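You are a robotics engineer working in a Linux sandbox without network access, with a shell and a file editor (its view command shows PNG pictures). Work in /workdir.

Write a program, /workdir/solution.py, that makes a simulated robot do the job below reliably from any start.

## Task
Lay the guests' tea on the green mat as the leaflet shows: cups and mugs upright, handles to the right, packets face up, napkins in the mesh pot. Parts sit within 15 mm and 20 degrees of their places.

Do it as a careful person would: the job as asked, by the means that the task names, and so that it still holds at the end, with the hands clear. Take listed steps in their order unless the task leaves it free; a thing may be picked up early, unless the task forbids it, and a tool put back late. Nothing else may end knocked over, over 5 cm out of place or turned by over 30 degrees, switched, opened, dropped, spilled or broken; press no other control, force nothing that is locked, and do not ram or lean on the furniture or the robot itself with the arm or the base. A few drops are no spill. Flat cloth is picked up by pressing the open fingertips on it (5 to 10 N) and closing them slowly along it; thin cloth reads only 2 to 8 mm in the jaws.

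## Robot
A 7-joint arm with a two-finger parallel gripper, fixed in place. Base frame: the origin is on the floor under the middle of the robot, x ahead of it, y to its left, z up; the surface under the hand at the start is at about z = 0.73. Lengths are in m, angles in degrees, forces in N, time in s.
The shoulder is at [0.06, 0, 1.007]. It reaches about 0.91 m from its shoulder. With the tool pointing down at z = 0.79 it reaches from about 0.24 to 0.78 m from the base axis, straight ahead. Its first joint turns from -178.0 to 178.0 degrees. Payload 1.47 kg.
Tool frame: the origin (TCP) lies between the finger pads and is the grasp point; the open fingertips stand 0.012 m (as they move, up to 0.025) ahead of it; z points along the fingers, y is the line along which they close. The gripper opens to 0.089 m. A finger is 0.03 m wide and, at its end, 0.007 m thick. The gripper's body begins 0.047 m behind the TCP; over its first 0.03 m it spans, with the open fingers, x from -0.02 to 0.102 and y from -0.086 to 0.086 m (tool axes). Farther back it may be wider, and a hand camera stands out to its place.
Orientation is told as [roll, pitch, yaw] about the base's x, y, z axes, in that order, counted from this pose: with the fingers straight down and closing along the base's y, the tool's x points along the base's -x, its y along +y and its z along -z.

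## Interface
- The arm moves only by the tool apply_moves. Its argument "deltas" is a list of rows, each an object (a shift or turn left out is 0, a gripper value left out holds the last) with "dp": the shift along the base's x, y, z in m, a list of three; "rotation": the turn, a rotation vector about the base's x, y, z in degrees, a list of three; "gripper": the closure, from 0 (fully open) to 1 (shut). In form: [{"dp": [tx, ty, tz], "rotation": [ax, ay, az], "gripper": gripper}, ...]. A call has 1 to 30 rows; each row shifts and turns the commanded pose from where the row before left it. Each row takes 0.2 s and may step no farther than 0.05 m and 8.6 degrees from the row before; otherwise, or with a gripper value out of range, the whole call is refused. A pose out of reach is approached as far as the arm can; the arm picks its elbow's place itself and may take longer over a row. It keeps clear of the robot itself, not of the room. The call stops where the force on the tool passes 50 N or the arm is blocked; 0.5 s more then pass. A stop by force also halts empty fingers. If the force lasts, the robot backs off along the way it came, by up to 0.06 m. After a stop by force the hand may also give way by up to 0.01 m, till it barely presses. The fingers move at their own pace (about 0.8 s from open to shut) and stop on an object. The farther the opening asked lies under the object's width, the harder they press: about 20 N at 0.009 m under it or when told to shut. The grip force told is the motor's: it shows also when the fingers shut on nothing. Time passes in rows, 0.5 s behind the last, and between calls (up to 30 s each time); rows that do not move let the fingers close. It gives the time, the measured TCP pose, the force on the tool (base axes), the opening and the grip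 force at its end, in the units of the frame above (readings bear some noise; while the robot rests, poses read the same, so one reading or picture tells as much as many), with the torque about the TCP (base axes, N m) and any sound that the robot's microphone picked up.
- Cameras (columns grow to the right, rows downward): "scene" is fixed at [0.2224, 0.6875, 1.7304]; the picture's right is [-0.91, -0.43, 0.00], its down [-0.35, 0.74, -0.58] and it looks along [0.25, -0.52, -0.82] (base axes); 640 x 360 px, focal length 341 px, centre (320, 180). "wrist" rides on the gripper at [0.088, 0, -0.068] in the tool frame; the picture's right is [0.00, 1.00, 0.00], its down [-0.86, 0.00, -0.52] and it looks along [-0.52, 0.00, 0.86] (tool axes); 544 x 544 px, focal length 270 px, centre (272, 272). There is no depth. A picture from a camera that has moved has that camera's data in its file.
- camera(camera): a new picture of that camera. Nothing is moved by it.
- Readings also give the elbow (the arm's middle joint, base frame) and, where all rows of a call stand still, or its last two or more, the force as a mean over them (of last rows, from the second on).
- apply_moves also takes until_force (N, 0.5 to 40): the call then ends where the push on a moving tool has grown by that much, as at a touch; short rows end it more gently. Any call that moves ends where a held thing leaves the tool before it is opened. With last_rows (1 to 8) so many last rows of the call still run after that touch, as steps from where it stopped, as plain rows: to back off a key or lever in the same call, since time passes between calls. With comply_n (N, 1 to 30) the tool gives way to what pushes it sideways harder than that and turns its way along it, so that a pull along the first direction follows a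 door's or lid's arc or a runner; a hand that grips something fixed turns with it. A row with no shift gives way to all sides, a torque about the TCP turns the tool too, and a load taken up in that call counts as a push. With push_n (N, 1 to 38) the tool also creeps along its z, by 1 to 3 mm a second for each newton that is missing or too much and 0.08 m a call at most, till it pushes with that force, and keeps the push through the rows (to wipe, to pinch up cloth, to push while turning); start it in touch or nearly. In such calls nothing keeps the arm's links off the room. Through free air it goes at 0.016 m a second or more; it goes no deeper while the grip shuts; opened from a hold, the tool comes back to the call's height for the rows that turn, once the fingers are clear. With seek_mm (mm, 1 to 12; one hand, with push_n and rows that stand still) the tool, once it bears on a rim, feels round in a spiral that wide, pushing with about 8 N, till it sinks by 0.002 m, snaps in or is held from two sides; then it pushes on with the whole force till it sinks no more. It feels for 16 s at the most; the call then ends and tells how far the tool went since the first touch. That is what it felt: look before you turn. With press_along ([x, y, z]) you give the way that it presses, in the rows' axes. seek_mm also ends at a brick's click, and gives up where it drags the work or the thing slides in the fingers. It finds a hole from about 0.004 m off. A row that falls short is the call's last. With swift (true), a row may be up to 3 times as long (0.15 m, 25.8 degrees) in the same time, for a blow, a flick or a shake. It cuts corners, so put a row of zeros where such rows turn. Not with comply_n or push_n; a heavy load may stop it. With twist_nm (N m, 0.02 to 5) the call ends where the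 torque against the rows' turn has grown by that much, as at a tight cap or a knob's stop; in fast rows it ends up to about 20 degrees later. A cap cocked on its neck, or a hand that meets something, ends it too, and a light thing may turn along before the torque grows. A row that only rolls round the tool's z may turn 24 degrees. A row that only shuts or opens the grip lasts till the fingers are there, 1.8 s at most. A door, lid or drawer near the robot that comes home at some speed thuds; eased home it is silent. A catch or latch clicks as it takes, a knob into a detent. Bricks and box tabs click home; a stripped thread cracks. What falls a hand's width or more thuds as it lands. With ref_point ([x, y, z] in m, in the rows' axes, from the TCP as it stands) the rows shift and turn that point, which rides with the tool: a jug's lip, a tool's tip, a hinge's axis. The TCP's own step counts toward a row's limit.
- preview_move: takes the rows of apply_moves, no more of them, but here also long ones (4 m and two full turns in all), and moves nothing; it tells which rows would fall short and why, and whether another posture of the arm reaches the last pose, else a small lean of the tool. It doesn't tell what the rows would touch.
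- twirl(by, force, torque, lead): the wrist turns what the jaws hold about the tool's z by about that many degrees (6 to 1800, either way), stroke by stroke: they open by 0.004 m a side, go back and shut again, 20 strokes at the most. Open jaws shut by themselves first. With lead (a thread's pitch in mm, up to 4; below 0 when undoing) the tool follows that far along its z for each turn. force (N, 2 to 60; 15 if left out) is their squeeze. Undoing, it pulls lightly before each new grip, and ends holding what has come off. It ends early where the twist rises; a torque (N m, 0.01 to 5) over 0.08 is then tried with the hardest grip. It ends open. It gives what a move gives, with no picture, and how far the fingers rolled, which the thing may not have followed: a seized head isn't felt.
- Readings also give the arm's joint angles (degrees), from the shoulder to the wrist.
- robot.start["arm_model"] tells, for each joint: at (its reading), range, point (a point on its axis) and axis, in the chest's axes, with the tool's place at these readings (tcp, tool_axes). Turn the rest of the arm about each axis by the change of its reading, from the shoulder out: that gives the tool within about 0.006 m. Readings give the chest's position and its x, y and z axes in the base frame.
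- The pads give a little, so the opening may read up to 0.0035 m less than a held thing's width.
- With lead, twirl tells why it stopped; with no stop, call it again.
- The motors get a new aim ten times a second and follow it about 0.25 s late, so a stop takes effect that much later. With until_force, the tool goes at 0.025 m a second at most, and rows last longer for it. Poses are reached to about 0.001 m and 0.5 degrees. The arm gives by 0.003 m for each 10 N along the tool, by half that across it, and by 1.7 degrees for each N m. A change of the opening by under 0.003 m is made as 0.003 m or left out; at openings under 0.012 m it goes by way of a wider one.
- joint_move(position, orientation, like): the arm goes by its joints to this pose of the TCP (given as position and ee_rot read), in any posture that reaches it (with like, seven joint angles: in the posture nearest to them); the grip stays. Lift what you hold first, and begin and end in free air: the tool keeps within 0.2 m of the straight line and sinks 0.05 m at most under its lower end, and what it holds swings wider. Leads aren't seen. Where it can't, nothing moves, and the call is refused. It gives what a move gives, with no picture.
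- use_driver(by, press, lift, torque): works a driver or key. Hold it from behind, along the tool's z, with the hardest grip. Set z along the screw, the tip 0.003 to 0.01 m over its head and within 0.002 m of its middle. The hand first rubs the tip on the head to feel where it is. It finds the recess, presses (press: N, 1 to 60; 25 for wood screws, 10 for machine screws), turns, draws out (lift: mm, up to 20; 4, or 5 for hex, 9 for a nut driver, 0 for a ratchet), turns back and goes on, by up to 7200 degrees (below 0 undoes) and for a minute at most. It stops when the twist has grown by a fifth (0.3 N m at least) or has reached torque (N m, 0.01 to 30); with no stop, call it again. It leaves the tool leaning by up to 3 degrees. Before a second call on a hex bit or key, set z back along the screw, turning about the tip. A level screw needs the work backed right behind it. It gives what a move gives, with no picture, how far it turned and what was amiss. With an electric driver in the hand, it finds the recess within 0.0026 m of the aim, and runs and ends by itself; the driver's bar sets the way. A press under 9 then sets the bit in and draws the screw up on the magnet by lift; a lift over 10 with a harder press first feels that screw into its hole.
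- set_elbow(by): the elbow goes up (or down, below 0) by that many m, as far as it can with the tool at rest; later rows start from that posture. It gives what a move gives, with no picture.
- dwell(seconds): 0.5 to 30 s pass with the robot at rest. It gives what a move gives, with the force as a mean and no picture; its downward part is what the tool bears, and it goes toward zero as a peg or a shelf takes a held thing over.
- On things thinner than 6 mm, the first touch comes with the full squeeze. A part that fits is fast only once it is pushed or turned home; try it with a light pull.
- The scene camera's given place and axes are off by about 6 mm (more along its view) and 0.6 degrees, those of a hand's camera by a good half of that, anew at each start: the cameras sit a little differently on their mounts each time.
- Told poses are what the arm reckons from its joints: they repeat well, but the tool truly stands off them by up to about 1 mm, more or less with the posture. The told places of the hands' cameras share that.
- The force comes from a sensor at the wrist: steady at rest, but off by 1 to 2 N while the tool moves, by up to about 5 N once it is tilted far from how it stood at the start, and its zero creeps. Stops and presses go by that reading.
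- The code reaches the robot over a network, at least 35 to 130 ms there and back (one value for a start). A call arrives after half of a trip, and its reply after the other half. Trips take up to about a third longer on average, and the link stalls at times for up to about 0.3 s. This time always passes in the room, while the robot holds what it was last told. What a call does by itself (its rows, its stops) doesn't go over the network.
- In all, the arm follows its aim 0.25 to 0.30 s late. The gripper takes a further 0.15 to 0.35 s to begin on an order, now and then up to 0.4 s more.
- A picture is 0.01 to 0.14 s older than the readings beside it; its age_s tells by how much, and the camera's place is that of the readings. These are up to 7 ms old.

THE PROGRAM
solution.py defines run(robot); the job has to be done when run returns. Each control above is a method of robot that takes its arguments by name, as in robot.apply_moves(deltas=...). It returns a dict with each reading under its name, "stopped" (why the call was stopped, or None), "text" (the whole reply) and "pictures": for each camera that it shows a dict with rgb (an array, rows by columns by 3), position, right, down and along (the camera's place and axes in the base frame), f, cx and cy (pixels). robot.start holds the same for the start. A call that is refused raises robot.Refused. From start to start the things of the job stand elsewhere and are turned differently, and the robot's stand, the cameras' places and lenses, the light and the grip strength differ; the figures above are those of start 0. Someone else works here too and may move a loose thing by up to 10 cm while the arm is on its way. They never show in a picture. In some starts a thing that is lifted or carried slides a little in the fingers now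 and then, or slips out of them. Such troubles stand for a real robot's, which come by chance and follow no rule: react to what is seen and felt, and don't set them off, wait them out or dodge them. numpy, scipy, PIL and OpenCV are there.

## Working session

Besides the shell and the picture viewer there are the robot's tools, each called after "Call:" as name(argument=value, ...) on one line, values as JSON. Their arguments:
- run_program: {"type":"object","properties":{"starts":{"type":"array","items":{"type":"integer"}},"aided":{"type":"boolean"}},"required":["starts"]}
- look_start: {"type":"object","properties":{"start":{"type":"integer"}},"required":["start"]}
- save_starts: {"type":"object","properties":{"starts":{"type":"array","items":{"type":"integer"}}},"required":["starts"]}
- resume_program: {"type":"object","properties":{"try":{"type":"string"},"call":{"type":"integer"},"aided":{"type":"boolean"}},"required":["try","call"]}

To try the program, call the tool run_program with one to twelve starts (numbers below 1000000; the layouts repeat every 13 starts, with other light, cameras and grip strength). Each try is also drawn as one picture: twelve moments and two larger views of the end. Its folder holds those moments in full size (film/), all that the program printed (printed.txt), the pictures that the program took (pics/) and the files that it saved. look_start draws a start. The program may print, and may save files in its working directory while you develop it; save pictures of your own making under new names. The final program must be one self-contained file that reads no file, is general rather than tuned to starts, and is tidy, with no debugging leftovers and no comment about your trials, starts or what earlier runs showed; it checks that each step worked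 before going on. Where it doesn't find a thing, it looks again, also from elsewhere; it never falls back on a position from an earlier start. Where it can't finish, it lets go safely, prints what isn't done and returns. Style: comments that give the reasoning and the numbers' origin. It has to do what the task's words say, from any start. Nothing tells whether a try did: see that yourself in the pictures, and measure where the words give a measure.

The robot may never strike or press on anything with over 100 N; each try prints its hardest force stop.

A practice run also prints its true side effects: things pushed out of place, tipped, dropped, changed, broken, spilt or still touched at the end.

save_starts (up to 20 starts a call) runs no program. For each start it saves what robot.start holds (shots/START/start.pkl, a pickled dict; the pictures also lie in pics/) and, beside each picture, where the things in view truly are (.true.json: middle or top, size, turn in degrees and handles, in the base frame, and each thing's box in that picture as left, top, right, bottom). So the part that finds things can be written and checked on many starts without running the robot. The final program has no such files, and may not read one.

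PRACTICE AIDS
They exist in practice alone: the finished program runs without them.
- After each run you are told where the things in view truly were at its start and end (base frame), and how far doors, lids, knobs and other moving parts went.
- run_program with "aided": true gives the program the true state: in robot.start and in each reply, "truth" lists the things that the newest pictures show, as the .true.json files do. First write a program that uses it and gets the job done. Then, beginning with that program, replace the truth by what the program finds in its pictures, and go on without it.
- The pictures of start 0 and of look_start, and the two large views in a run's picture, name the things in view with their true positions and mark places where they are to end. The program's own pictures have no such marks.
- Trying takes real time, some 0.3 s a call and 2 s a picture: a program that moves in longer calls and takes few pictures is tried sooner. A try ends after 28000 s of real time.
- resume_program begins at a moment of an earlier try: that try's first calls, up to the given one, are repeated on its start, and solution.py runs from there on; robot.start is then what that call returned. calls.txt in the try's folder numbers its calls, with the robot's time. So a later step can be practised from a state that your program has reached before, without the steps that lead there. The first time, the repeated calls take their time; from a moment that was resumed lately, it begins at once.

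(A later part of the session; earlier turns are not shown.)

Call:
run_program(starts=[172,173,174,176,178,180,181,183], aided=true)

```text
start 172: the program ran to its end; ended at 3981 s after 2050 calls; force stops 0; side effects: none; picture: runs/050_start172/film.png
truly, at the start (base frame, m): banded saucer middle [0.345, -0.268, 0.74], turned -121.0 degrees; banded cup middle [0.32, 0.4, 0.762], turned -169.0 degrees; banded mug middle [0.427, 0.408, 0.77], turned -169.0 degrees; brass spoon middle [0.666, 0.346, 0.733], turned -115.0 degrees; banded saucer middle [0.314, -0.433, 0.74], turned 41.0 degrees; banded cup middle [0.327, 0.308, 0.762], turned -178.0 degrees; banded mug middle [0.434, 0.317, 0.77], turned -178.0 degrees; brass spoon middle [0.499, 0.116, 0.737], turned -126.0 degrees; orange snack packet middle [0.506, -0.366, 0.741], turned -88.0 degrees; purple snack packet middle [0.483, -0.451, 0.741], turned -84.0 degrees; blue snack packet middle [0.499, -0.289, 0.741], turned -89.0 degrees; small mesh pot middle [0.573, 0.278, 0.774], turned -176.0 degrees; napkin bundle middle [0.662, -0.337, 0.739], turned -26.0 degrees; green tea mat middle [0.427, -0.015, 0.732], turned -90.0 degrees; tea setting leaflet middle [0.702, 0.003, 0.863], turned -90.0 degrees
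truly, at the end (base frame, m): banded saucer middle [0.351, 0.126, 0.744], turned -136.0 degrees; banded cup middle [0.35, 0.115, 0.766], turned -93.0 degrees; banded mug middle [0.511, 0.139, 0.77], turned -92.0 degrees; brass spoon middle [0.349, 0.053, 0.737], turned 0.0 degrees; banded saucer middle [0.352, -0.124, 0.744], turned 15.0 degrees; banded cup middle [0.35, -0.134, 0.766], turned -92.0 degrees; banded mug middle [0.512, -0.181, 0.77], turned -91.0 degrees; brass spoon middle [0.353, -0.194, 0.737], turned 0.0 degrees; orange snack packet middle [0.509, 0.059, 0.745], turned -90.0 degrees; purple snack packet middle [0.51, -0.014, 0.745], turned -90.0 degrees; blue snack packet middle [0.51, -0.09, 0.745], turned -89.0 degrees; small mesh pot middle [0.381, -0.012, 0.778], turned -176.0 degrees; napkin bundle middle [0.391, -0.057, 0.76], turned 55.0 degrees; green tea mat middle [0.427, -0.015, 0.732], turned -90.0 degrees; tea setting leaflet middle [0.702, 0.003, 0.863], turned -90.0 degrees; cup tray middle [0.381, 0.359, 0.738], turned -85.0 degrees
truly, parts that move: yellow mailer right inner wall turns from 90 (shut) to 0 (open) degrees: 0 at the start, 0 to 0 on the way, 0 at the end; yellow mailer right front ear turns from 90 (shut) to 0 (open) degrees: -0 at the start, -0 to -0 on the way, -0 at the end; yellow mailer right lid wing turns from 90 (shut) to 0 (open) degrees: 0 at the start, 0 to 0 on the way, 0 at the end; yellow mailer right back ear turns from 90 (shut) to 0 (open) degrees: 0 at the start, 0 to 0 on the way, 0 at the end; yellow mailer right wall top turns from 90 (shut) to 0 (open) degrees: 0 at the start, 0 to 0 on the way, 0 at the end
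mishap fetch spoon | forced drop 95
mishap fetch blue packet | forced drop 85
mishap fetch blue packet | forced drop 32
mishap fetch mug | forced drop 29
mishap fetch mug | forced drop 68
mishap fetch saucer | forced drop 15
mishap fetch cup | forced drop 90
mishap fetch cup | forced drop 31
mishap fetch cup | it is no longer where it was
mishap fetch spoon | forced drop 65
mishap fetch spoon | forced drop 10
mishap fetch napkins | forced drop 30
mishap look napkins | it is not to be seen
mishap final | it is nowhere to be seen
mishap final | it is nowhere to be seen
mishap final | it is nowhere to be seen
mishap final | it is nowhere to be seen
mishap fetch cup | forced drop 26
mishap fetch saucer | forced drop 52
mishap fetch napkins | it is no longer where it was
mishap fetch napkins | the jaws did not close on it
mishap look napkins | it is not to be seen
mishap look napkins | it is not to be seen
mishap look napkins | it is not to be seen
mishap look napkins | it is not to be seen
mishap fetch saucer | forced drop 25
mishap fetch saucer | forced drop 59
mishap fetch cup | forced drop 82
mishap final | it is nowhere to be seen
mishap look napkins | it is not to be seen
mishap fetch napkins | it is no longer where it was
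mishap look napkins | it is not to be seen
mishap final | it is nowhere to be seen
mishap look napkins | no grip on it can be reached
mishap look napkins | no grip on it can be reached
mishap look napkins | no grip on it can be reached
mishap look napkins | it is not to be seen
mishap fetch napkins | it is no longer where it was
mishap final | it is not to be seen
mishap final | it is nowhere to be seen
mishap look napkins | it is not to be seen
mishap look napkins | no grip on it can be reached
mishap look napkins | no grip on it can be reached
mishap fetch napkins | it is no longer where it was
mishap final | it is not to be seen
mishap look napkins | it is not to be seen
mishap look napkins | no grip on it can be reached
mishap fetch napkins | it is no longer where it was
Not done: the napkins: it is no longer where it was

start 173: the program ran to its end; ended at 4041 s after 2050 calls; force stops 0; side effects: none; picture: runs/050_start173/film.png
truly, at the start (base frame, m): banded saucer middle [0.34, -0.147, 0.74], turned 180.0 degrees; banded cup middle [0.317, 0.515, 0.762], turned -172.0 degrees; banded mug middle [0.424, 0.518, 0.77], turned -172.0 degrees; brass spoon middle [0.475, 0.236, 0.737], turned -160.0 degrees; banded saucer middle [0.346, -0.291, 0.74], turned -128.0 degrees; banded cup middle [0.32, 0.423, 0.762], turned 179.0 degrees; banded mug middle [0.427, 0.426, 0.77], turned 179.0 degrees; brass spoon middle [0.397, 0.307, 0.737], turned 178.0 degrees; orange snack packet middle [0.507, -0.209, 0.741], turned -92.0 degrees; purple snack packet middle [0.522, -0.315, 0.741], turned -90.0 degrees; blue snack packet middle [0.504, -0.123, 0.741], turned -89.0 degrees; small mesh pot middle [0.766, 0.422, 0.774], turned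 92.0 degrees; napkin bundle middle [0.722, -0.177, 0.739], turned 27.0 degrees; green tea mat middle [0.427, 0.135, 0.732], turned -90.0 degrees
truly, at the end (base frame, m): banded saucer middle [0.35, 0.278, 0.744], turned 153.0 degrees; banded cup middle [0.35, 0.265, 0.766], turned -90.0 degrees; banded mug middle [0.511, 0.289, 0.77], turned -90.0 degrees; brass spoon middle [0.35, -0.045, 0.737], turned 3.0 degrees; banded saucer middle [0.353, 0.025, 0.744], turned -24.0 degrees; banded cup middle [0.353, 0.015, 0.766], turned -90.0 degrees; banded mug middle [0.516, -0.029, 0.77], turned -87.0 degrees; brass spoon middle [0.351, 0.202, 0.737], turned 0.0 degrees; orange snack packet middle [0.51, 0.211, 0.745], turned -92.0 degrees; purple snack packet middle [0.512, 0.137, 0.745], turned -83.0 degrees; blue snack packet middle [0.516, 0.065, 0.745], turned -96.0 degrees; small mesh pot middle [0.347, 0.11, 0.77], turned 110.0 degrees; napkin bundle middle [0.24, 0.057, 0.74], turned 154.0 degrees; green tea mat middle [0.427, 0.135, 0.732], turned -90.0 degrees; tea setting leaflet middle [0.719, 0.125, 0.863], turned -93.0 degrees
 fetch cup | forced drop 95
mishap fetch spoon | the jaws did not close on it
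mishap fetch spoon | the jaws did not close on it
mishap fetch spoon | the jaws did not close on it
mishap fetch spoon | the jaws did not close on it
mishap fetch cup | forced drop 48
mishap fetch cup | forced drop 74
mishap fetch cup | it is no longer where it was
mishap fetch saucer | forced drop 0
mishap fetch cup | forced drop 90
mishap fetch cup | forced drop 41
mishap fetch saucer | it is no longer where it was
mishap fetch saucer | the jaws did not close on it
mishap fetch saucer | it is no longer where it was
mishap fetch saucer | it is no longer where it was
mishap fetch saucer | the jaws did not close on it
mishap fetch pot | forced drop 13
mishap fetch pot | it is no longer where it was
mishap fetch pot | it is no longer where it was
mishap fetch pot | forced drop 67
mishap fetch napkins | forced drop 85
mishap fetch napkins | forced drop 97
mishap fetch napkins | forced drop 87
mishap fetch saucer | it is no longer where it was
mishap look cup | it is not to be seen
mishap fetch saucer | it is no longer where it was
mishap fetch saucer | it is no longer where it was
mishap fetch cup | forced drop 72
mishap fetch pot | forced drop 91
mishap fetch cup | it is no longer where it was
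mishap fetch cup | it is no longer where it was
mishap fetch cup | forced drop 48
mishap fetch cup | forced drop 41
mishap look napkins | it is not to be seen
mishap fetch pot | the fingers met something
mishap fetch pot | the fingers met something
mishap fetch pot | the fingers met something
mishap fetch pot | the fingers met something
mishap fetch pot | the fingers met something
mishap fetch pot | the fingers met something
mishap fetch pot | the fingers met something
mishap fetch pot | the fingers met something
mishap fetch pot | the fingers met something
mishap fetch pot | the fingers met something
mishap fetch pot | the fingers met something
mishap fetch pot | the fingers met something
mishap fetch pot | forced drop 63
mishap look pot | no grip on it can be reached
mishap look pot | no grip on it can be reached
mishap look pot | no grip on it can be reached
mishap look pot | no grip on it can be reached
mishap look pot | no grip on it can be reached
mishap look pot | no grip on it can be reached
mishap look pot | no grip on it can be reached
mishap look pot | no grip on it can be reached
Not done: the pot: no grip on it can be reached
Not done: the napkins: the pot for it is not in place

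start 174: the program ran to its end; ended at 1598 s after 828 calls; force stops 0; side effects: none; picture: runs/050_start174/film.png
truly, at the start (base frame, m): banded saucer middle [0.328, -0.231, 0.74], turned -111.0 degrees; banded cup middle [0.326, 0.446, 0.762], turned 178.0 degrees; banded mug middle [0.432, 0.431, 0.77], turned 178.0 degrees; brass spoon middle [0.76, 0.398, 0.733], turned -108.0 degrees; banded saucer middle [0.311, -0.386, 0.74], turned -180.0 degrees; banded cup middle [0.313, 0.354, 0.762], turned 169.0 degrees; banded mug middle [0.419, 0.34, 0.77], turned 169.0 degrees; brass spoon middle [0.554, 0.223, 0.737], turned -150.0 degrees; orange snack packet middle [0.485, -0.305, 0.741], turned -86.0 degrees; purple snack packet middle [0.49, -0.407, 0.741], turned -96.0 degrees; blue snack packet middle [0.504, -0.223, 0.741], turned -89.0 degrees; small mesh pot middle [0.573, 0.319, 0.774], turned -178.0 degrees; napkin bundle middle [0.679, -0.321, 0.739], turned -24.0 degrees; cup tray middle [0.377, 0.392, 0.738], turned -98.0 degrees; green tea mat middle [0.427, 0.035, 0.732], turned -90.0 degrees; spoon rest middle [0.561, 0.429, 0.735], turned -90.0 degrees
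truly, at the end (base frame, m): banded saucer middle [0.351, 0.174, 0.744], turned -140.0 degrees; banded cup middle [0.351, 0.164, 0.766], turned -88.0 degrees; banded mug middle [0.511, 0.188, 0.77], turned -91.0 degrees; brass spoon middle [0.35, 0.102, 0.737], turned 0.0 degrees; banded saucer middle [0.354, -0.073, 0.744], turned -174.0 degrees; banded cup middle [0.354, -0.083, 0.766], turned -89.0 degrees; banded mug middle [0.513, -0.129, 0.77], turned -89.0 degrees; brass spoon middle [0.352, -0.142, 0.737], turned 1.0 degrees; orange snack packet middle [0.509, 0.111, 0.745], turned -90.0 degrees; purple snack packet middle [0.51, 0.036, 0.745], turned -90.0 degrees; blue snack packet middle [0.51, -0.04, 0.745], turned -90.0 degrees; small mesh pot middle [0.383, 0.035, 0.778], turned -178.0 degrees; napkin bundle middle [0.382, 0.035, 0.796], turned 91.0 degrees; green tea mat middle [0.427, 0.035, 0.732], turned -90.0 degrees; tea setting leaflet middle [0.737, 0.013, 0.863], turned -96.0 degrees; cup tray middle [0.377, 0.392, 0.738], turned -98.0 degrees
truly, parts that move: yellow mailer right inner wall turns from 90 (shut) to 0 (open) degrees: 0 at the start, 0 to 0 on the way, 0 at the end; yellow mailer right front ear turns from 90 (shut) to 0 (open) degrees: -0 at the start, -0 to -0 on the way, -0 at the end
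mishap fetch purple packet | forced drop 93
mishap fetch blue packet | forced drop 27
mishap fetch mug | forced drop 30
mishap fetch mug | forced drop 83
mishap fetch saucer | forced drop 25
mishap fetch cup | forced drop 75
mishap fetch napkins | forced drop 31

start 176: the program ran to its end; ended at 2194 s after 1180 calls; force stops 0; side effects: none; picture: runs/050_start176/film.png
truly, at the start (base frame, m): banded saucer middle [0.348, -0.269, 0.74], turned 65.0 degrees; banded cup middle [0.328, 0.454, 0.762], turned -174.0 degrees; banded mug middle [0.435, 0.454, 0.77], turned -174.0 degrees; brass spoon middle [0.551, 0.362, 0.744], turned -83.0 degrees; banded saucer middle [0.384, -0.421, 0.74], turned 73.0 degrees; banded cup middle [0.328, 0.362, 0.762], turned 177.0 degrees; banded mug middle [0.435, 0.362, 0.77], turned 177.0 degrees; brass spoon middle [0.597, 0.518, 0.733], turned -39.0 degrees; orange snack packet middle [0.492, -0.308, 0.741], turned -88.0 degrees; purple snack packet middle [0.611, -0.413, 0.741], turned -90.0 degrees; blue snack packet middle [0.51, -0.223, 0.741], turned -88.0 degrees; small mesh pot middle [0.716, 0.319, 0.774], turned -17.0 degrees; napkin bundle middle [0.723, -0.279, 0.739], turned -28.0 degrees; green tea mat middle [0.427, 0.035, 0.732], turned -90.0 degrees; tea setting leaflet middle [0.727, 0.026, 0.863], turned -92.0 degrees
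truly, at the end (base frame, m): banded saucer middle [0.352, 0.174, 0.744], turned 110.0 degrees; banded cup middle [0.352, 0.164, 0.766], turned -92.0 degrees; banded mug middle [0.512, 0.187, 0.77], turned -90.0 degrees; brass spoon middle [0.429, 0.257, 0.736], turned -65.0 degrees; banded saucer middle [0.352, -0.07, 0.744], turned 104.0 degrees; banded cup middle [0.353, -0.08, 0.766], turned -93.0 degrees; banded mug middle [0.512, -0.132, 0.77], turned -90.0 degrees; brass spoon middle [0.351, 0.102, 0.737], turned 0.0 degrees; orange snack packet middle [0.51, 0.109, 0.745], turned -90.0 degrees; purple snack packet middle [0.509, 0.035, 0.745], turned -90.0 degrees; blue snack packet middle [0.509, -0.041, 0.745], turned -90.0 degrees; small mesh pot middle [0.382, 0.034, 0.778], turned 43.0 degrees; napkin bundle middle [0.382, 0.034, 0.796], turned 90.0 degrees; green tea mat middle [0.427, 0.035, 0.732], turned -90.0 degrees; tea setting leaflet middle [0.727, 0.026, 0.863], turned -92.0 degrees
truly, parts that move: yellow mailer right inner wall turns from 90 (shut) to 0 (open) degrees: 0 at the start, 0 to 0 on the way, 0 at the end; yellow mailer right front ear turns from 90 (shut) to 0 (open) degrees: -0 at the start, -0 to -0 on the way, -0 at the end
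mishap fetch orange packet | forced drop 26
mishap fetch mug | forced drop 46
mishap fetch mug | forced drop 61
mishap fetch mug | forced drop 74
mishap fetch mug | forced drop 69
mishap fetch mug | forced drop 47
mishap fetch mug | forced drop 70
mishap fetch mug | forced drop 82
mishap fetch cup | the arm stopped (stopped in row 6: the held thing left the t
mishap fetch cup | forced drop 64
mishap fetch spoon | forced drop 22
mishap fetch spoon | forced drop 90
mishap fetch spoon | the jaws did not close on it
mishap fetch spoon | the jaws did not close on it
mishap fetch spoon | the jaws did not close on it
mishap fetch spoon | the jaws did not close on it
mishap fetch spoon | forced drop 38
mishap fetch pot | the arm stopped (stopped in row 9: the held thing left the t
mishap fetch spoon | the jaws did not close on it
mishap fetch spoon | the jaws did not close on it
mishap fetch spoon | the arm stopped (stopped in row 4: the held thing left the t
mishap fetch spoon | the jaws did not close on it
mishap fetch spoon | the jaws did not close on it
mishap fetch spoon | the jaws did not close on it
mishap fetch spoon | the jaws did not close on it
mishap fetch spoon | the jaws did not close on it
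mishap fetch spoon | the jaws did not close on it
mishap fetch spoon | the jaws did not close on it
mishap fetch spoon | the jaws did not close on it
Not done: the spoon: the jaws did not close on it

start 178: the program ran to its end; ended at 1802 s after 908 calls; force stops 0; side effects: none; picture: runs/050_start178/film.png
truly, at the start (base frame, m): banded saucer middle [0.488, 0.082, 0.74], turned 143.0 degrees; banded cup middle [-0.034, 0.57, 0.762], turned -135.0 degrees; banded mug middle [0.049, 0.637, 0.77], turned -135.0 degrees; brass spoon middle [0.316, 0.773, 0.733], turned -65.0 degrees; banded saucer middle [0.595, -0.028, 0.74], turned -139.0 degrees; banded cup middle [0.023, 0.498, 0.762], turned -144.0 degrees; banded mug middle [0.107, 0.565, 0.77], turned -144.0 degrees; brass spoon middle [0.219, 0.441, 0.737], turned 38.0 degrees; orange snack packet middle [0.654, 0.141, 0.741], turned -41.0 degrees; purple snack packet middle [0.726, 0.077, 0.741], turned -44.0 degrees; blue snack packet middle [0.58, 0.181, 0.741], turned -43.0 degrees; small mesh pot middle [0.255, 0.614, 0.774], turned -139.0 degrees; napkin bundle middle [0.754, 0.225, 0.739], turned 43.0 degrees; green tea mat middle [0.348, 0.327, 0.732], turned -45.0 degrees; tea setting leaflet middle [0.552, 0.527, 0.863], turned -42.0 degrees
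truly, at the end (base frame, m): banded saucer middle [0.196, 0.373, 0.744], turned -157.0 degrees; banded cup middle [0.204, 0.364, 0.766], turned -46.0 degrees; banded mug middle [0.3, 0.493, 0.77], turned -44.0 degrees; brass spoon middle [0.245, 0.32, 0.737], turned 45.0 degrees; banded saucer middle [0.369, 0.198, 0.744], turned -124.0 degrees; banded cup middle [0.376, 0.189, 0.766], turned -49.0 degrees; banded mug middle [0.524, 0.269, 0.77], turned -46.0 degrees; brass spoon middle [0.42, 0.146, 0.737], turned 45.0 degrees; orange snack packet middle [0.352, 0.438, 0.745], turned -45.0 degrees; purple snack packet middle [0.406, 0.385, 0.745], turned -45.0 degrees; blue snack packet middle [0.457, 0.333, 0.745], turned -42.0 degrees; small mesh pot middle [0.316, 0.295, 0.778], turned -138.0 degrees; napkin bundle middle [0.315, 0.293, 0.796], turned -45.0 degrees; green tea mat middle [0.348, 0.327, 0.732], turned -45.0 degrees; tea setting leaflet middle [0.552, 0.527, 0.863], turned -42.0 degrees
truly, parts that move: yellow mailer right inner wall turns from 90 (shut) to 0 (open) degrees: 0 at the start, 0 to 0 on the way, 0 at the end; yellow mailer right wall top turns from 90 (shut) to 0 (open) degrees: 0 at the start, 0 to 0 on the way, 0 at the end; yellow mailer right front ear turns from 90 (shut) to 0 (open) degrees: -0 at the start, -0 to -0 on the way, -0 at the end
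mishap fetch blue packet | forced drop 84
mishap fetch mug | forced drop 4
mishap fetch mug | forced drop 54
mishap fetch mug | forced drop 71
mishap fetch mug | forced drop 34
mishap fetch mug | forced drop 91
mishap fetch mug | forced drop 69
mishap fetch mug | forced drop 25
mishap fetch cup | forced drop 22
mishap fetch napkins | forced drop 42
mishap fetch napkins | forced drop 91

start 180: the program ran to its end; ended at 2671 s after 1394 calls; force stops 0; side effects: none; picture: runs/050_start180/film.png
truly, at the start (base frame, m): banded saucer middle [0.309, -0.305, 0.741], turned 39.0 degrees; banded cup middle [0.321, 0.318, 0.762], turned -177.0 degrees; banded mug middle [0.428, 0.312, 0.77], turned -177.0 degrees; brass spoon middle [0.561, 0.414, 0.743], turned 73.0 degrees; banded saucer middle [0.34, -0.463, 0.74], turned 171.0 degrees; banded cup middle [0.316, 0.226, 0.762], turned 174.0 degrees; banded mug middle [0.423, 0.22, 0.77], turned 174.0 degrees; brass spoon middle [0.743, 0.285, 0.733], turned -125.0 degrees; orange snack packet middle [0.48, -0.406, 0.741], turned -93.0 degrees; purple snack packet middle [0.497, -0.503, 0.741], turned -98.0 degrees; blue snack packet middle [0.504, -0.323, 0.741], turned -89.0 degrees; small mesh pot middle [0.559, 0.225, 0.774], turned 179.0 degrees; napkin bundle middle [0.623, -0.404, 0.739], turned 15.0 degrees; green tea mat middle [0.427, -0.065, 0.732], turned -90.0 degrees; tea setting leaflet middle [0.731, -0.063, 0.863], turned -95.0 degrees
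truly, at the end (base frame, m): banded saucer middle [0.352, 0.075, 0.744], turned 160.0 degrees; banded cup middle [0.352, 0.066, 0.766], turned -84.0 degrees; banded mug middle [0.511, 0.086, 0.77], turned -92.0 degrees; brass spoon middle [0.351, 0.002, 0.737], turned -1.0 degrees; banded saucer middle [0.353, -0.184, 0.744], turned 174.0 degrees; banded cup middle [0.353, -0.192, 0.766], turned -92.0 degrees; banded mug middle [0.512, -0.23, 0.77], turned -89.0 degrees; brass spoon middle [0.349, -0.243, 0.737], turned 0.0 degrees; orange snack packet middle [0.51, 0.018, 0.745], turned -86.0 degrees; purple snack packet middle [0.511, -0.065, 0.745], turned -81.0 degrees; blue snack packet middle [0.509, -0.141, 0.745], turned -99.0 degrees; small mesh pot middle [0.382, -0.066, 0.778], turned 179.0 degrees; napkin bundle middle [0.381, -0.068, 0.796], turned 90.0 degrees; green tea mat middle [0.427, -0.065, 0.732], turned -90.0 degrees; tea setting leaflet middle [0.731, -0.063, 0.863], turned -95.0 degrees; cup tray middle [0.379, 0.269, 0.738], turned -93.0 degrees
truly, parts that move: yellow mailer right inner wall turns from 90 (shut) to 0 (open) degrees: 0 at the start, 0 to 0 on the way, 0 at the end
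mishap fetch purple packet | forced drop 74
mishap fetch purple packet | the jaws did not close on it
mishap fetch mug | forced drop 60
mishap fetch mug | forced drop 42
mishap fetch mug | forced drop 48
mishap fetch mug | forced drop 46
mishap fetch saucer | it is no longer where it was
mishap fetch saucer | forced drop 13
mishap fetch saucer | forced drop 9
mishap fetch saucer | forced drop 98
mishap fetch cup | forced drop 29
mishap fetch cup | forced drop 92
mishap fetch spoon | forced drop 77
mishap fetch spoon | the jaws did not close on it
mishap fetch spoon | forced drop 93
mishap fetch spoon | forced drop 87
mishap fetch spoon | forced drop 4
mishap fetch spoon | the jaws did not close on it
mishap fetch napkins | forced drop 85
mishap fetch napkins | forced drop 19
mishap fetch napkins | forced drop 85
mishap fetch napkins | the fingers met something
mishap fetch napkins | the fingers met something
mishap fetch napkins | the fingers met something
mishap fetch napkins | the fingers met something
mishap fetch cup | it is no longer where it was
mishap fetch napkins | the fingers met something
mishap fetch napkins | the fingers met something
mishap fetch napkins | the fingers met something
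mishap fetch napkins | the fingers met something

start 181: the program ran to its end; ended at 2980 s after 1475 calls; force stops 0; side effects: none; picture: runs/050_start181/film.png
truly, at the start (base frame, m): banded saucer middle [0.321, -0.28, 0.74], turned 16.0 degrees; banded cup middle [0.321, 0.397, 0.762], turned -174.0 degrees; banded mug middle [0.428, 0.397, 0.77], turned -174.0 degrees; brass spoon middle [0.704, 0.266, 0.733], turned 161.0 degrees; banded saucer middle [0.309, -0.438, 0.74], turned 101.0 degrees; banded cup middle [0.321, 0.304, 0.762], turned 177.0 degrees; banded mug middle [0.429, 0.305, 0.77], turned 177.0 degrees; brass spoon middle [0.535, 0.129, 0.737], turned -173.0 degrees; orange snack packet middle [0.494, -0.365, 0.741], turned -90.0 degrees; purple snack packet middle [0.482, -0.456, 0.741], turned 102.0 degrees; blue snack packet middle [0.49, -0.257, 0.741], turned -102.0 degrees; small mesh pot middle [0.563, 0.267, 0.774], turned -179.0 degrees; napkin bundle middle [0.624, -0.354, 0.739], turned 9.0 degrees; green tea mat middle [0.427, -0.015, 0.732], turned -90.0 degrees; tea setting leaflet middle [0.743, -0.027, 0.863], turned -96.0 degrees
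truly, at the end (base frame, m): banded saucer middle [0.355, 0.134, 0.744], turned -16.0 degrees; banded cup middle [0.417, 0.093, 0.77], turned 40.0 degrees; banded mug middle [0.512, 0.138, 0.77], turned -92.0 degrees; brass spoon middle [0.35, 0.052, 0.737], turned -1.0 degrees; banded saucer middle [0.351, -0.122, 0.744], turned 117.0 degrees; banded cup middle [0.351, -0.132, 0.766], turned -92.0 degrees; banded mug middle [0.512, -0.182, 0.77], turned -89.0 degrees; brass spoon middle [0.35, -0.194, 0.737], turned 0.0 degrees; orange snack packet middle [0.509, 0.06, 0.745], turned -90.0 degrees; purple snack packet middle [0.51, -0.015, 0.745], turned -90.0 degrees; blue snack packet middle [0.509, -0.091, 0.745], turned -90.0 degrees; small mesh pot middle [0.383, -0.015, 0.778], turned -179.0 degrees; napkin bundle middle [0.382, -0.017, 0.796], turned 90.0 degrees; green tea mat middle [0.427, -0.015, 0.732], turned -90.0 degrees; tea setting leaflet middle [0.743, -0.027, 0.863], turned -96.0 degrees
truly, parts that move: yellow mailer right inner wall turns from 90 (shut) to 0 (open) degrees: 0 at the start, 0 to 0 on the way, 0 at the end; yellow mailer right wall top turns from 90 (shut) to 0 (open) degrees: 0 at the start, 0 to 0 on the way, 0 at the end; yellow mailer right outer wall turns from 90 (shut) to 0 (open) degrees: -0 at the start, -0 to -0 on the way, -0 at the end; yellow mailer right lid wing turns from 90 (shut) to 0 (open) degrees: 0 at the start, 0 to 0 on the way, 0 at the end
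mishap fetch purple packet | forced drop 33
mishap fetch purple packet | forced drop 6
mishap fetch purple packet | forced drop 2
mishap fetch blue packet | forced drop 67
mishap fetch mug | forced drop 13
mishap fetch mug | forced drop 55
mishap fetch mug | forced drop 54
mishap fetch mug | forced drop 2
mishap fetch saucer | forced drop 29
mishap fetch cup | forced drop 18
mishap fetch cup | forced drop 48
mishap fetch cup | it is no longer where it was
mishap fetch cup | it is no longer where it was
mishap fetch cup | forced drop 31
mishap fetch cup | forced drop 87
mishap fetch cup | forced drop 67
mishap fetch cup | it is no longer where it was
mishap look cup | it is not to be seen
mishap look cup | it is not to be seen
mishap look cup | it is not to be seen
mishap look cup | it is not to be seen
mishap final | it is nowhere to be seen
mishap final | it is nowhere to be seen
mishap final | it is nowhere to be seen
mishap final | it is nowhere to be seen
mishap final | it is nowhere to be seen
mishap final | it is nowhere to be seen
mishap final | it is nowhere to be seen
mishap final | it is nowhere to be seen
Not done: the cup: it is nowhere to be seen

start 183: the program ran to its end; ended at 3293 s after 1739 calls; force stops 0; side effects: none; picture: runs/050_start183/film.png
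truly, at the start (base frame, m): banded saucer middle [0.327, -0.25, 0.74], turned 180.0 degrees; banded cup middle [0.308, 0.443, 0.762], turned -172.0 degrees; banded mug middle [0.415, 0.446, 0.77], turned -172.0 degrees; brass spoon middle [0.784, 0.28, 0.733], turned 166.0 degrees; banded saucer middle [0.32, -0.4, 0.74], turned 152.0 degrees; banded cup middle [0.311, 0.351, 0.762], turned 179.0 degrees; banded mug middle [0.418, 0.354, 0.77], turned 179.0 degrees; brass spoon middle [0.39, 0.183, 0.737], turned 85.0 degrees; orange snack packet middle [0.492, -0.308, 0.741], turned -88.0 degrees; purple snack packet middle [0.491, -0.41, 0.741], turned -90.0 degrees; blue snack packet middle [0.504, -0.223, 0.741], turned -89.0 degrees; small mesh pot middle [0.579, 0.309, 0.774], turned 166.0 degrees; napkin bundle middle [0.628, -0.34, 0.739], turned -13.0 degrees; green tea mat middle [0.427, 0.035, 0.732], turned -90.0 degrees; tea setting leaflet middle [0.736, 0.016, 0.863], turned -98.0 degrees
truly, at the end (base frame, m): banded saucer middle [0.35, 0.172, 0.744], turned 149.0 degrees; banded cup middle [0.351, 0.162, 0.766], turned -89.0 degrees; banded mug middle [0.509, 0.188, 0.77], turned -97.0 degrees; brass spoon middle [0.351, 0.103, 0.737], turned 1.0 degrees; banded saucer middle [0.351, -0.071, 0.744], turned 169.0 degrees; banded cup middle [0.35, -0.082, 0.766], turned -92.0 degrees; banded mug middle [0.512, -0.131, 0.77], turned -92.0 degrees; brass spoon middle [0.351, -0.144, 0.737], turned 0.0 degrees; orange snack packet middle [0.509, 0.11, 0.745], turned -90.0 degrees; purple snack packet middle [0.509, 0.035, 0.745], turned -89.0 degrees; blue snack packet middle [0.51, -0.046, 0.745], turned -85.0 degrees; napkin bundle middle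 [0.632, -0.34, 0.739], turned -9.0 degrees; green tea mat middle [0.427, 0.035, 0.732], turned -90.0 degrees; tea setting leaflet middle [0.736, 0.016, 0.863], turned -98.0 degrees
truly, parts that move: yellow mailer right inner wall turns from 90 (shut) to 0 (open) degrees: 0 at the start, 0 to 0 on the way, 0 at the end; yellow mailer right front ear turns from 90 (shut) to 0 (open) degrees: -0 at the start, -0 to -0 on the way, -0 at the end; yellow mailer right lid wing turns from 90 (shut) to 0 (open) degrees: 0 at the start, 0 to 0 on the way, 0 at the end; yellow mailer right wall top turns from 90 (shut) to 0 (open) degrees: 0 at the start, 0 to 0 on the way, 0 at the end
mishap fetch purple packet | forced drop 80
mishap fetch blue packet | forced drop 43
mishap fetch blue packet | forced drop 21
mishap fetch mug | forced drop 73
mishap fetch mug | forced drop 2
mishap fetch cup | forced drop 64
mishap fetch cup | the jaws did not close on it
mishap fetch cup | forced drop 9
mishap fetch spoon | forced drop 26
mishap fetch spoon | forced drop 76
mishap fetch spoon | the jaws did not close on it
mishap fetch spoon | forced drop 23
mishap fetch spoon | forced drop 0
mishap fetch spoon | the fingers met something
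mishap fetch spoon | forced drop 72
mishap fetch purple packet | the arm stopped (stopped in row 3: the held thing left the t
mishap final | it is not to be seen
mishap final | it is nowhere to be seen
mishap final | it is nowhere to be seen
mishap final | it is nowhere to be seen
mishap final | it is nowhere to be seen
mishap final | it is nowhere to be seen
mishap final | it is nowhere to be seen
mishap final | it is nowhere to be seen
mishap final | it is nowhere to be seen
mishap final | it is nowhere to be seen
mishap final | it is nowhere to be seen
mishap final | it is nowhere to be seen
mishap final | it is nowhere to be seen
Not done: the pot: it is nowhere to be seen
Not done: the napkins: the pot for it is not in place
```

```bash
cd /workdir && ls runs | tail -12 && grep -v "  #" runs/050_start176/log.txt | cut -c1-200 | tail -60
```

```text
048_start167
048_start170
049_start52
049_start53
050_start172
050_start173
050_start174
050_start176
050_start178
050_start180
050_start181
050_start183
PRINT mishap fetch spoon | the jaws did not close on it
  finds [(0.93, 0, '(0.003 0.223 -0.004 -65)')]
FACE False 0.15
LOOK spoon 0 (0.003 0.223 -0.004 -65) ERR [0.2 0.2] dyaw 0 tilt 4 foot 0.730
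FETCH spoon [-0.035 -0.     0.028] yaw 180 lean 15
PRINT mishap fetch spoon | the jaws did not close on it
  finds [(0.93, 0, '(0.003 0.223 -0.004 -65)')]
NOT THERE cup
  finds [(0.86, 0, '(-0.074 0.141 0.005 -29)')]
NOT THERE spoon
  finds [(0.81, 0, '(-0.075 0.066 0.000 -2)')]
FACE False 0.16
LOOK spoon 0 (0.003 0.223 -0.004 -65) ERR [ 0.2 -0. ] dyaw 0 tilt 4 foot 0.730
FETCH spoon [-0.035 -0.     0.028] yaw 180 lean 15
PRINT mishap fetch spoon | the jaws did not close on it
  finds [(0.92, 0, '(0.003 0.224 -0.004 -65)')]
FACE False 0.13
LOOK spoon 0 (0.003 0.224 -0.004 -65) ERR [0.1 1. ] dyaw 0 tilt 4 foot 0.730
FETCH spoon [-0.035 -0.     0.028] yaw 180 lean 15
PRINT mishap fetch spoon | the jaws did not close on it
  finds [(1.01, 0, '(-0.074 0.140 0.005 -89)')]
NOT THERE mug
  finds [(0.99, 0, '(0.087 0.166 0.000 -94)')]
NOT THERE spoon
  finds [(0.73, 0, '(-0.078 0.067 0.000 1)')]
LOOK cup 0 (-0.074 0.140 0.005 -89) ERR [-0.  -0.6] dyaw 3 tilt 0 foot 0.738
  finds [(0.94, 0, '(0.003 0.222 -0.004 -65)')]
NOT THERE cup
  finds [(0.99, 0, '(-0.074 0.140 0.005 -95)')]
FACE False 0.16
LOOK spoon 0 (0.003 0.222 -0.004 -65) ERR [ 0.7 -0.4] dyaw 0 tilt 4 foot 0.730
FETCH spoon [-0.045  0.     0.028] yaw -0 lean 15
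PRINT mishap fetch spoon | the jaws did not close on it
  finds [(0.93, 0, '(0.002 0.223 -0.004 -65)')]
NOT THERE mug
  finds []
FACE False 0.2
LOOK spoon 0 (0.002 0.223 -0.004 -65) ERR [-0.3  0.5] dyaw 0 tilt 4 foot 0.730
FETCH spoon [-0.045  0.     0.028] yaw -0 lean 15
PRINT mishap fetch spoon | the jaws did not close on it
  finds [(0.93, 0, '(0.003 0.221 -0.004 -65)')]
NOT THERE mug
  finds []
FACE False 0.28
LOOK spoon 0 (0.003 0.221 -0.004 -65) ERR [ 0.  -1.8] dyaw -0 tilt 4 foot 0.730
FETCH spoon [-0.045  0.     0.028] yaw -0 lean 15
PRINT mishap fetch spoon | the jaws did not close on it
  finds [(0.93, 0, '(0.003 0.221 -0.004 -65)'), (0.62, 0, '(-0.006 0.242 -0.004 -62)')]
NOT THERE orange packet
  finds []
NOT THERE mug
  finds []
NOT THERE spoon
  finds [(0.9, 0, '(-0.076 0.065 0.000 -1)')]
FACE False 0.27
LOOK spoon 0 (0.003 0.221 -0.004 -65) ERR [ 0.2 -1.1] dyaw -0 tilt 4 foot 0.730
FETCH spoon [-0.045 -0.     0.028] yaw 180 lean 15
PRINT mishap fetch spoon | the jaws did not close on it
PRINT Not done: the spoon: the jaws did not close on it
CPU {'change_posture': 0.0, 'strain': 43.7, 'route': 85.3, 'note': 13.2, 'finds': 46.3, 'survey': 30.5, 'views': 9.7, 'view': 21.5, 'still_there': 2.5, 'look': 62.8, 'transfer': 39.5, 'seize': 0.1, 'f
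```

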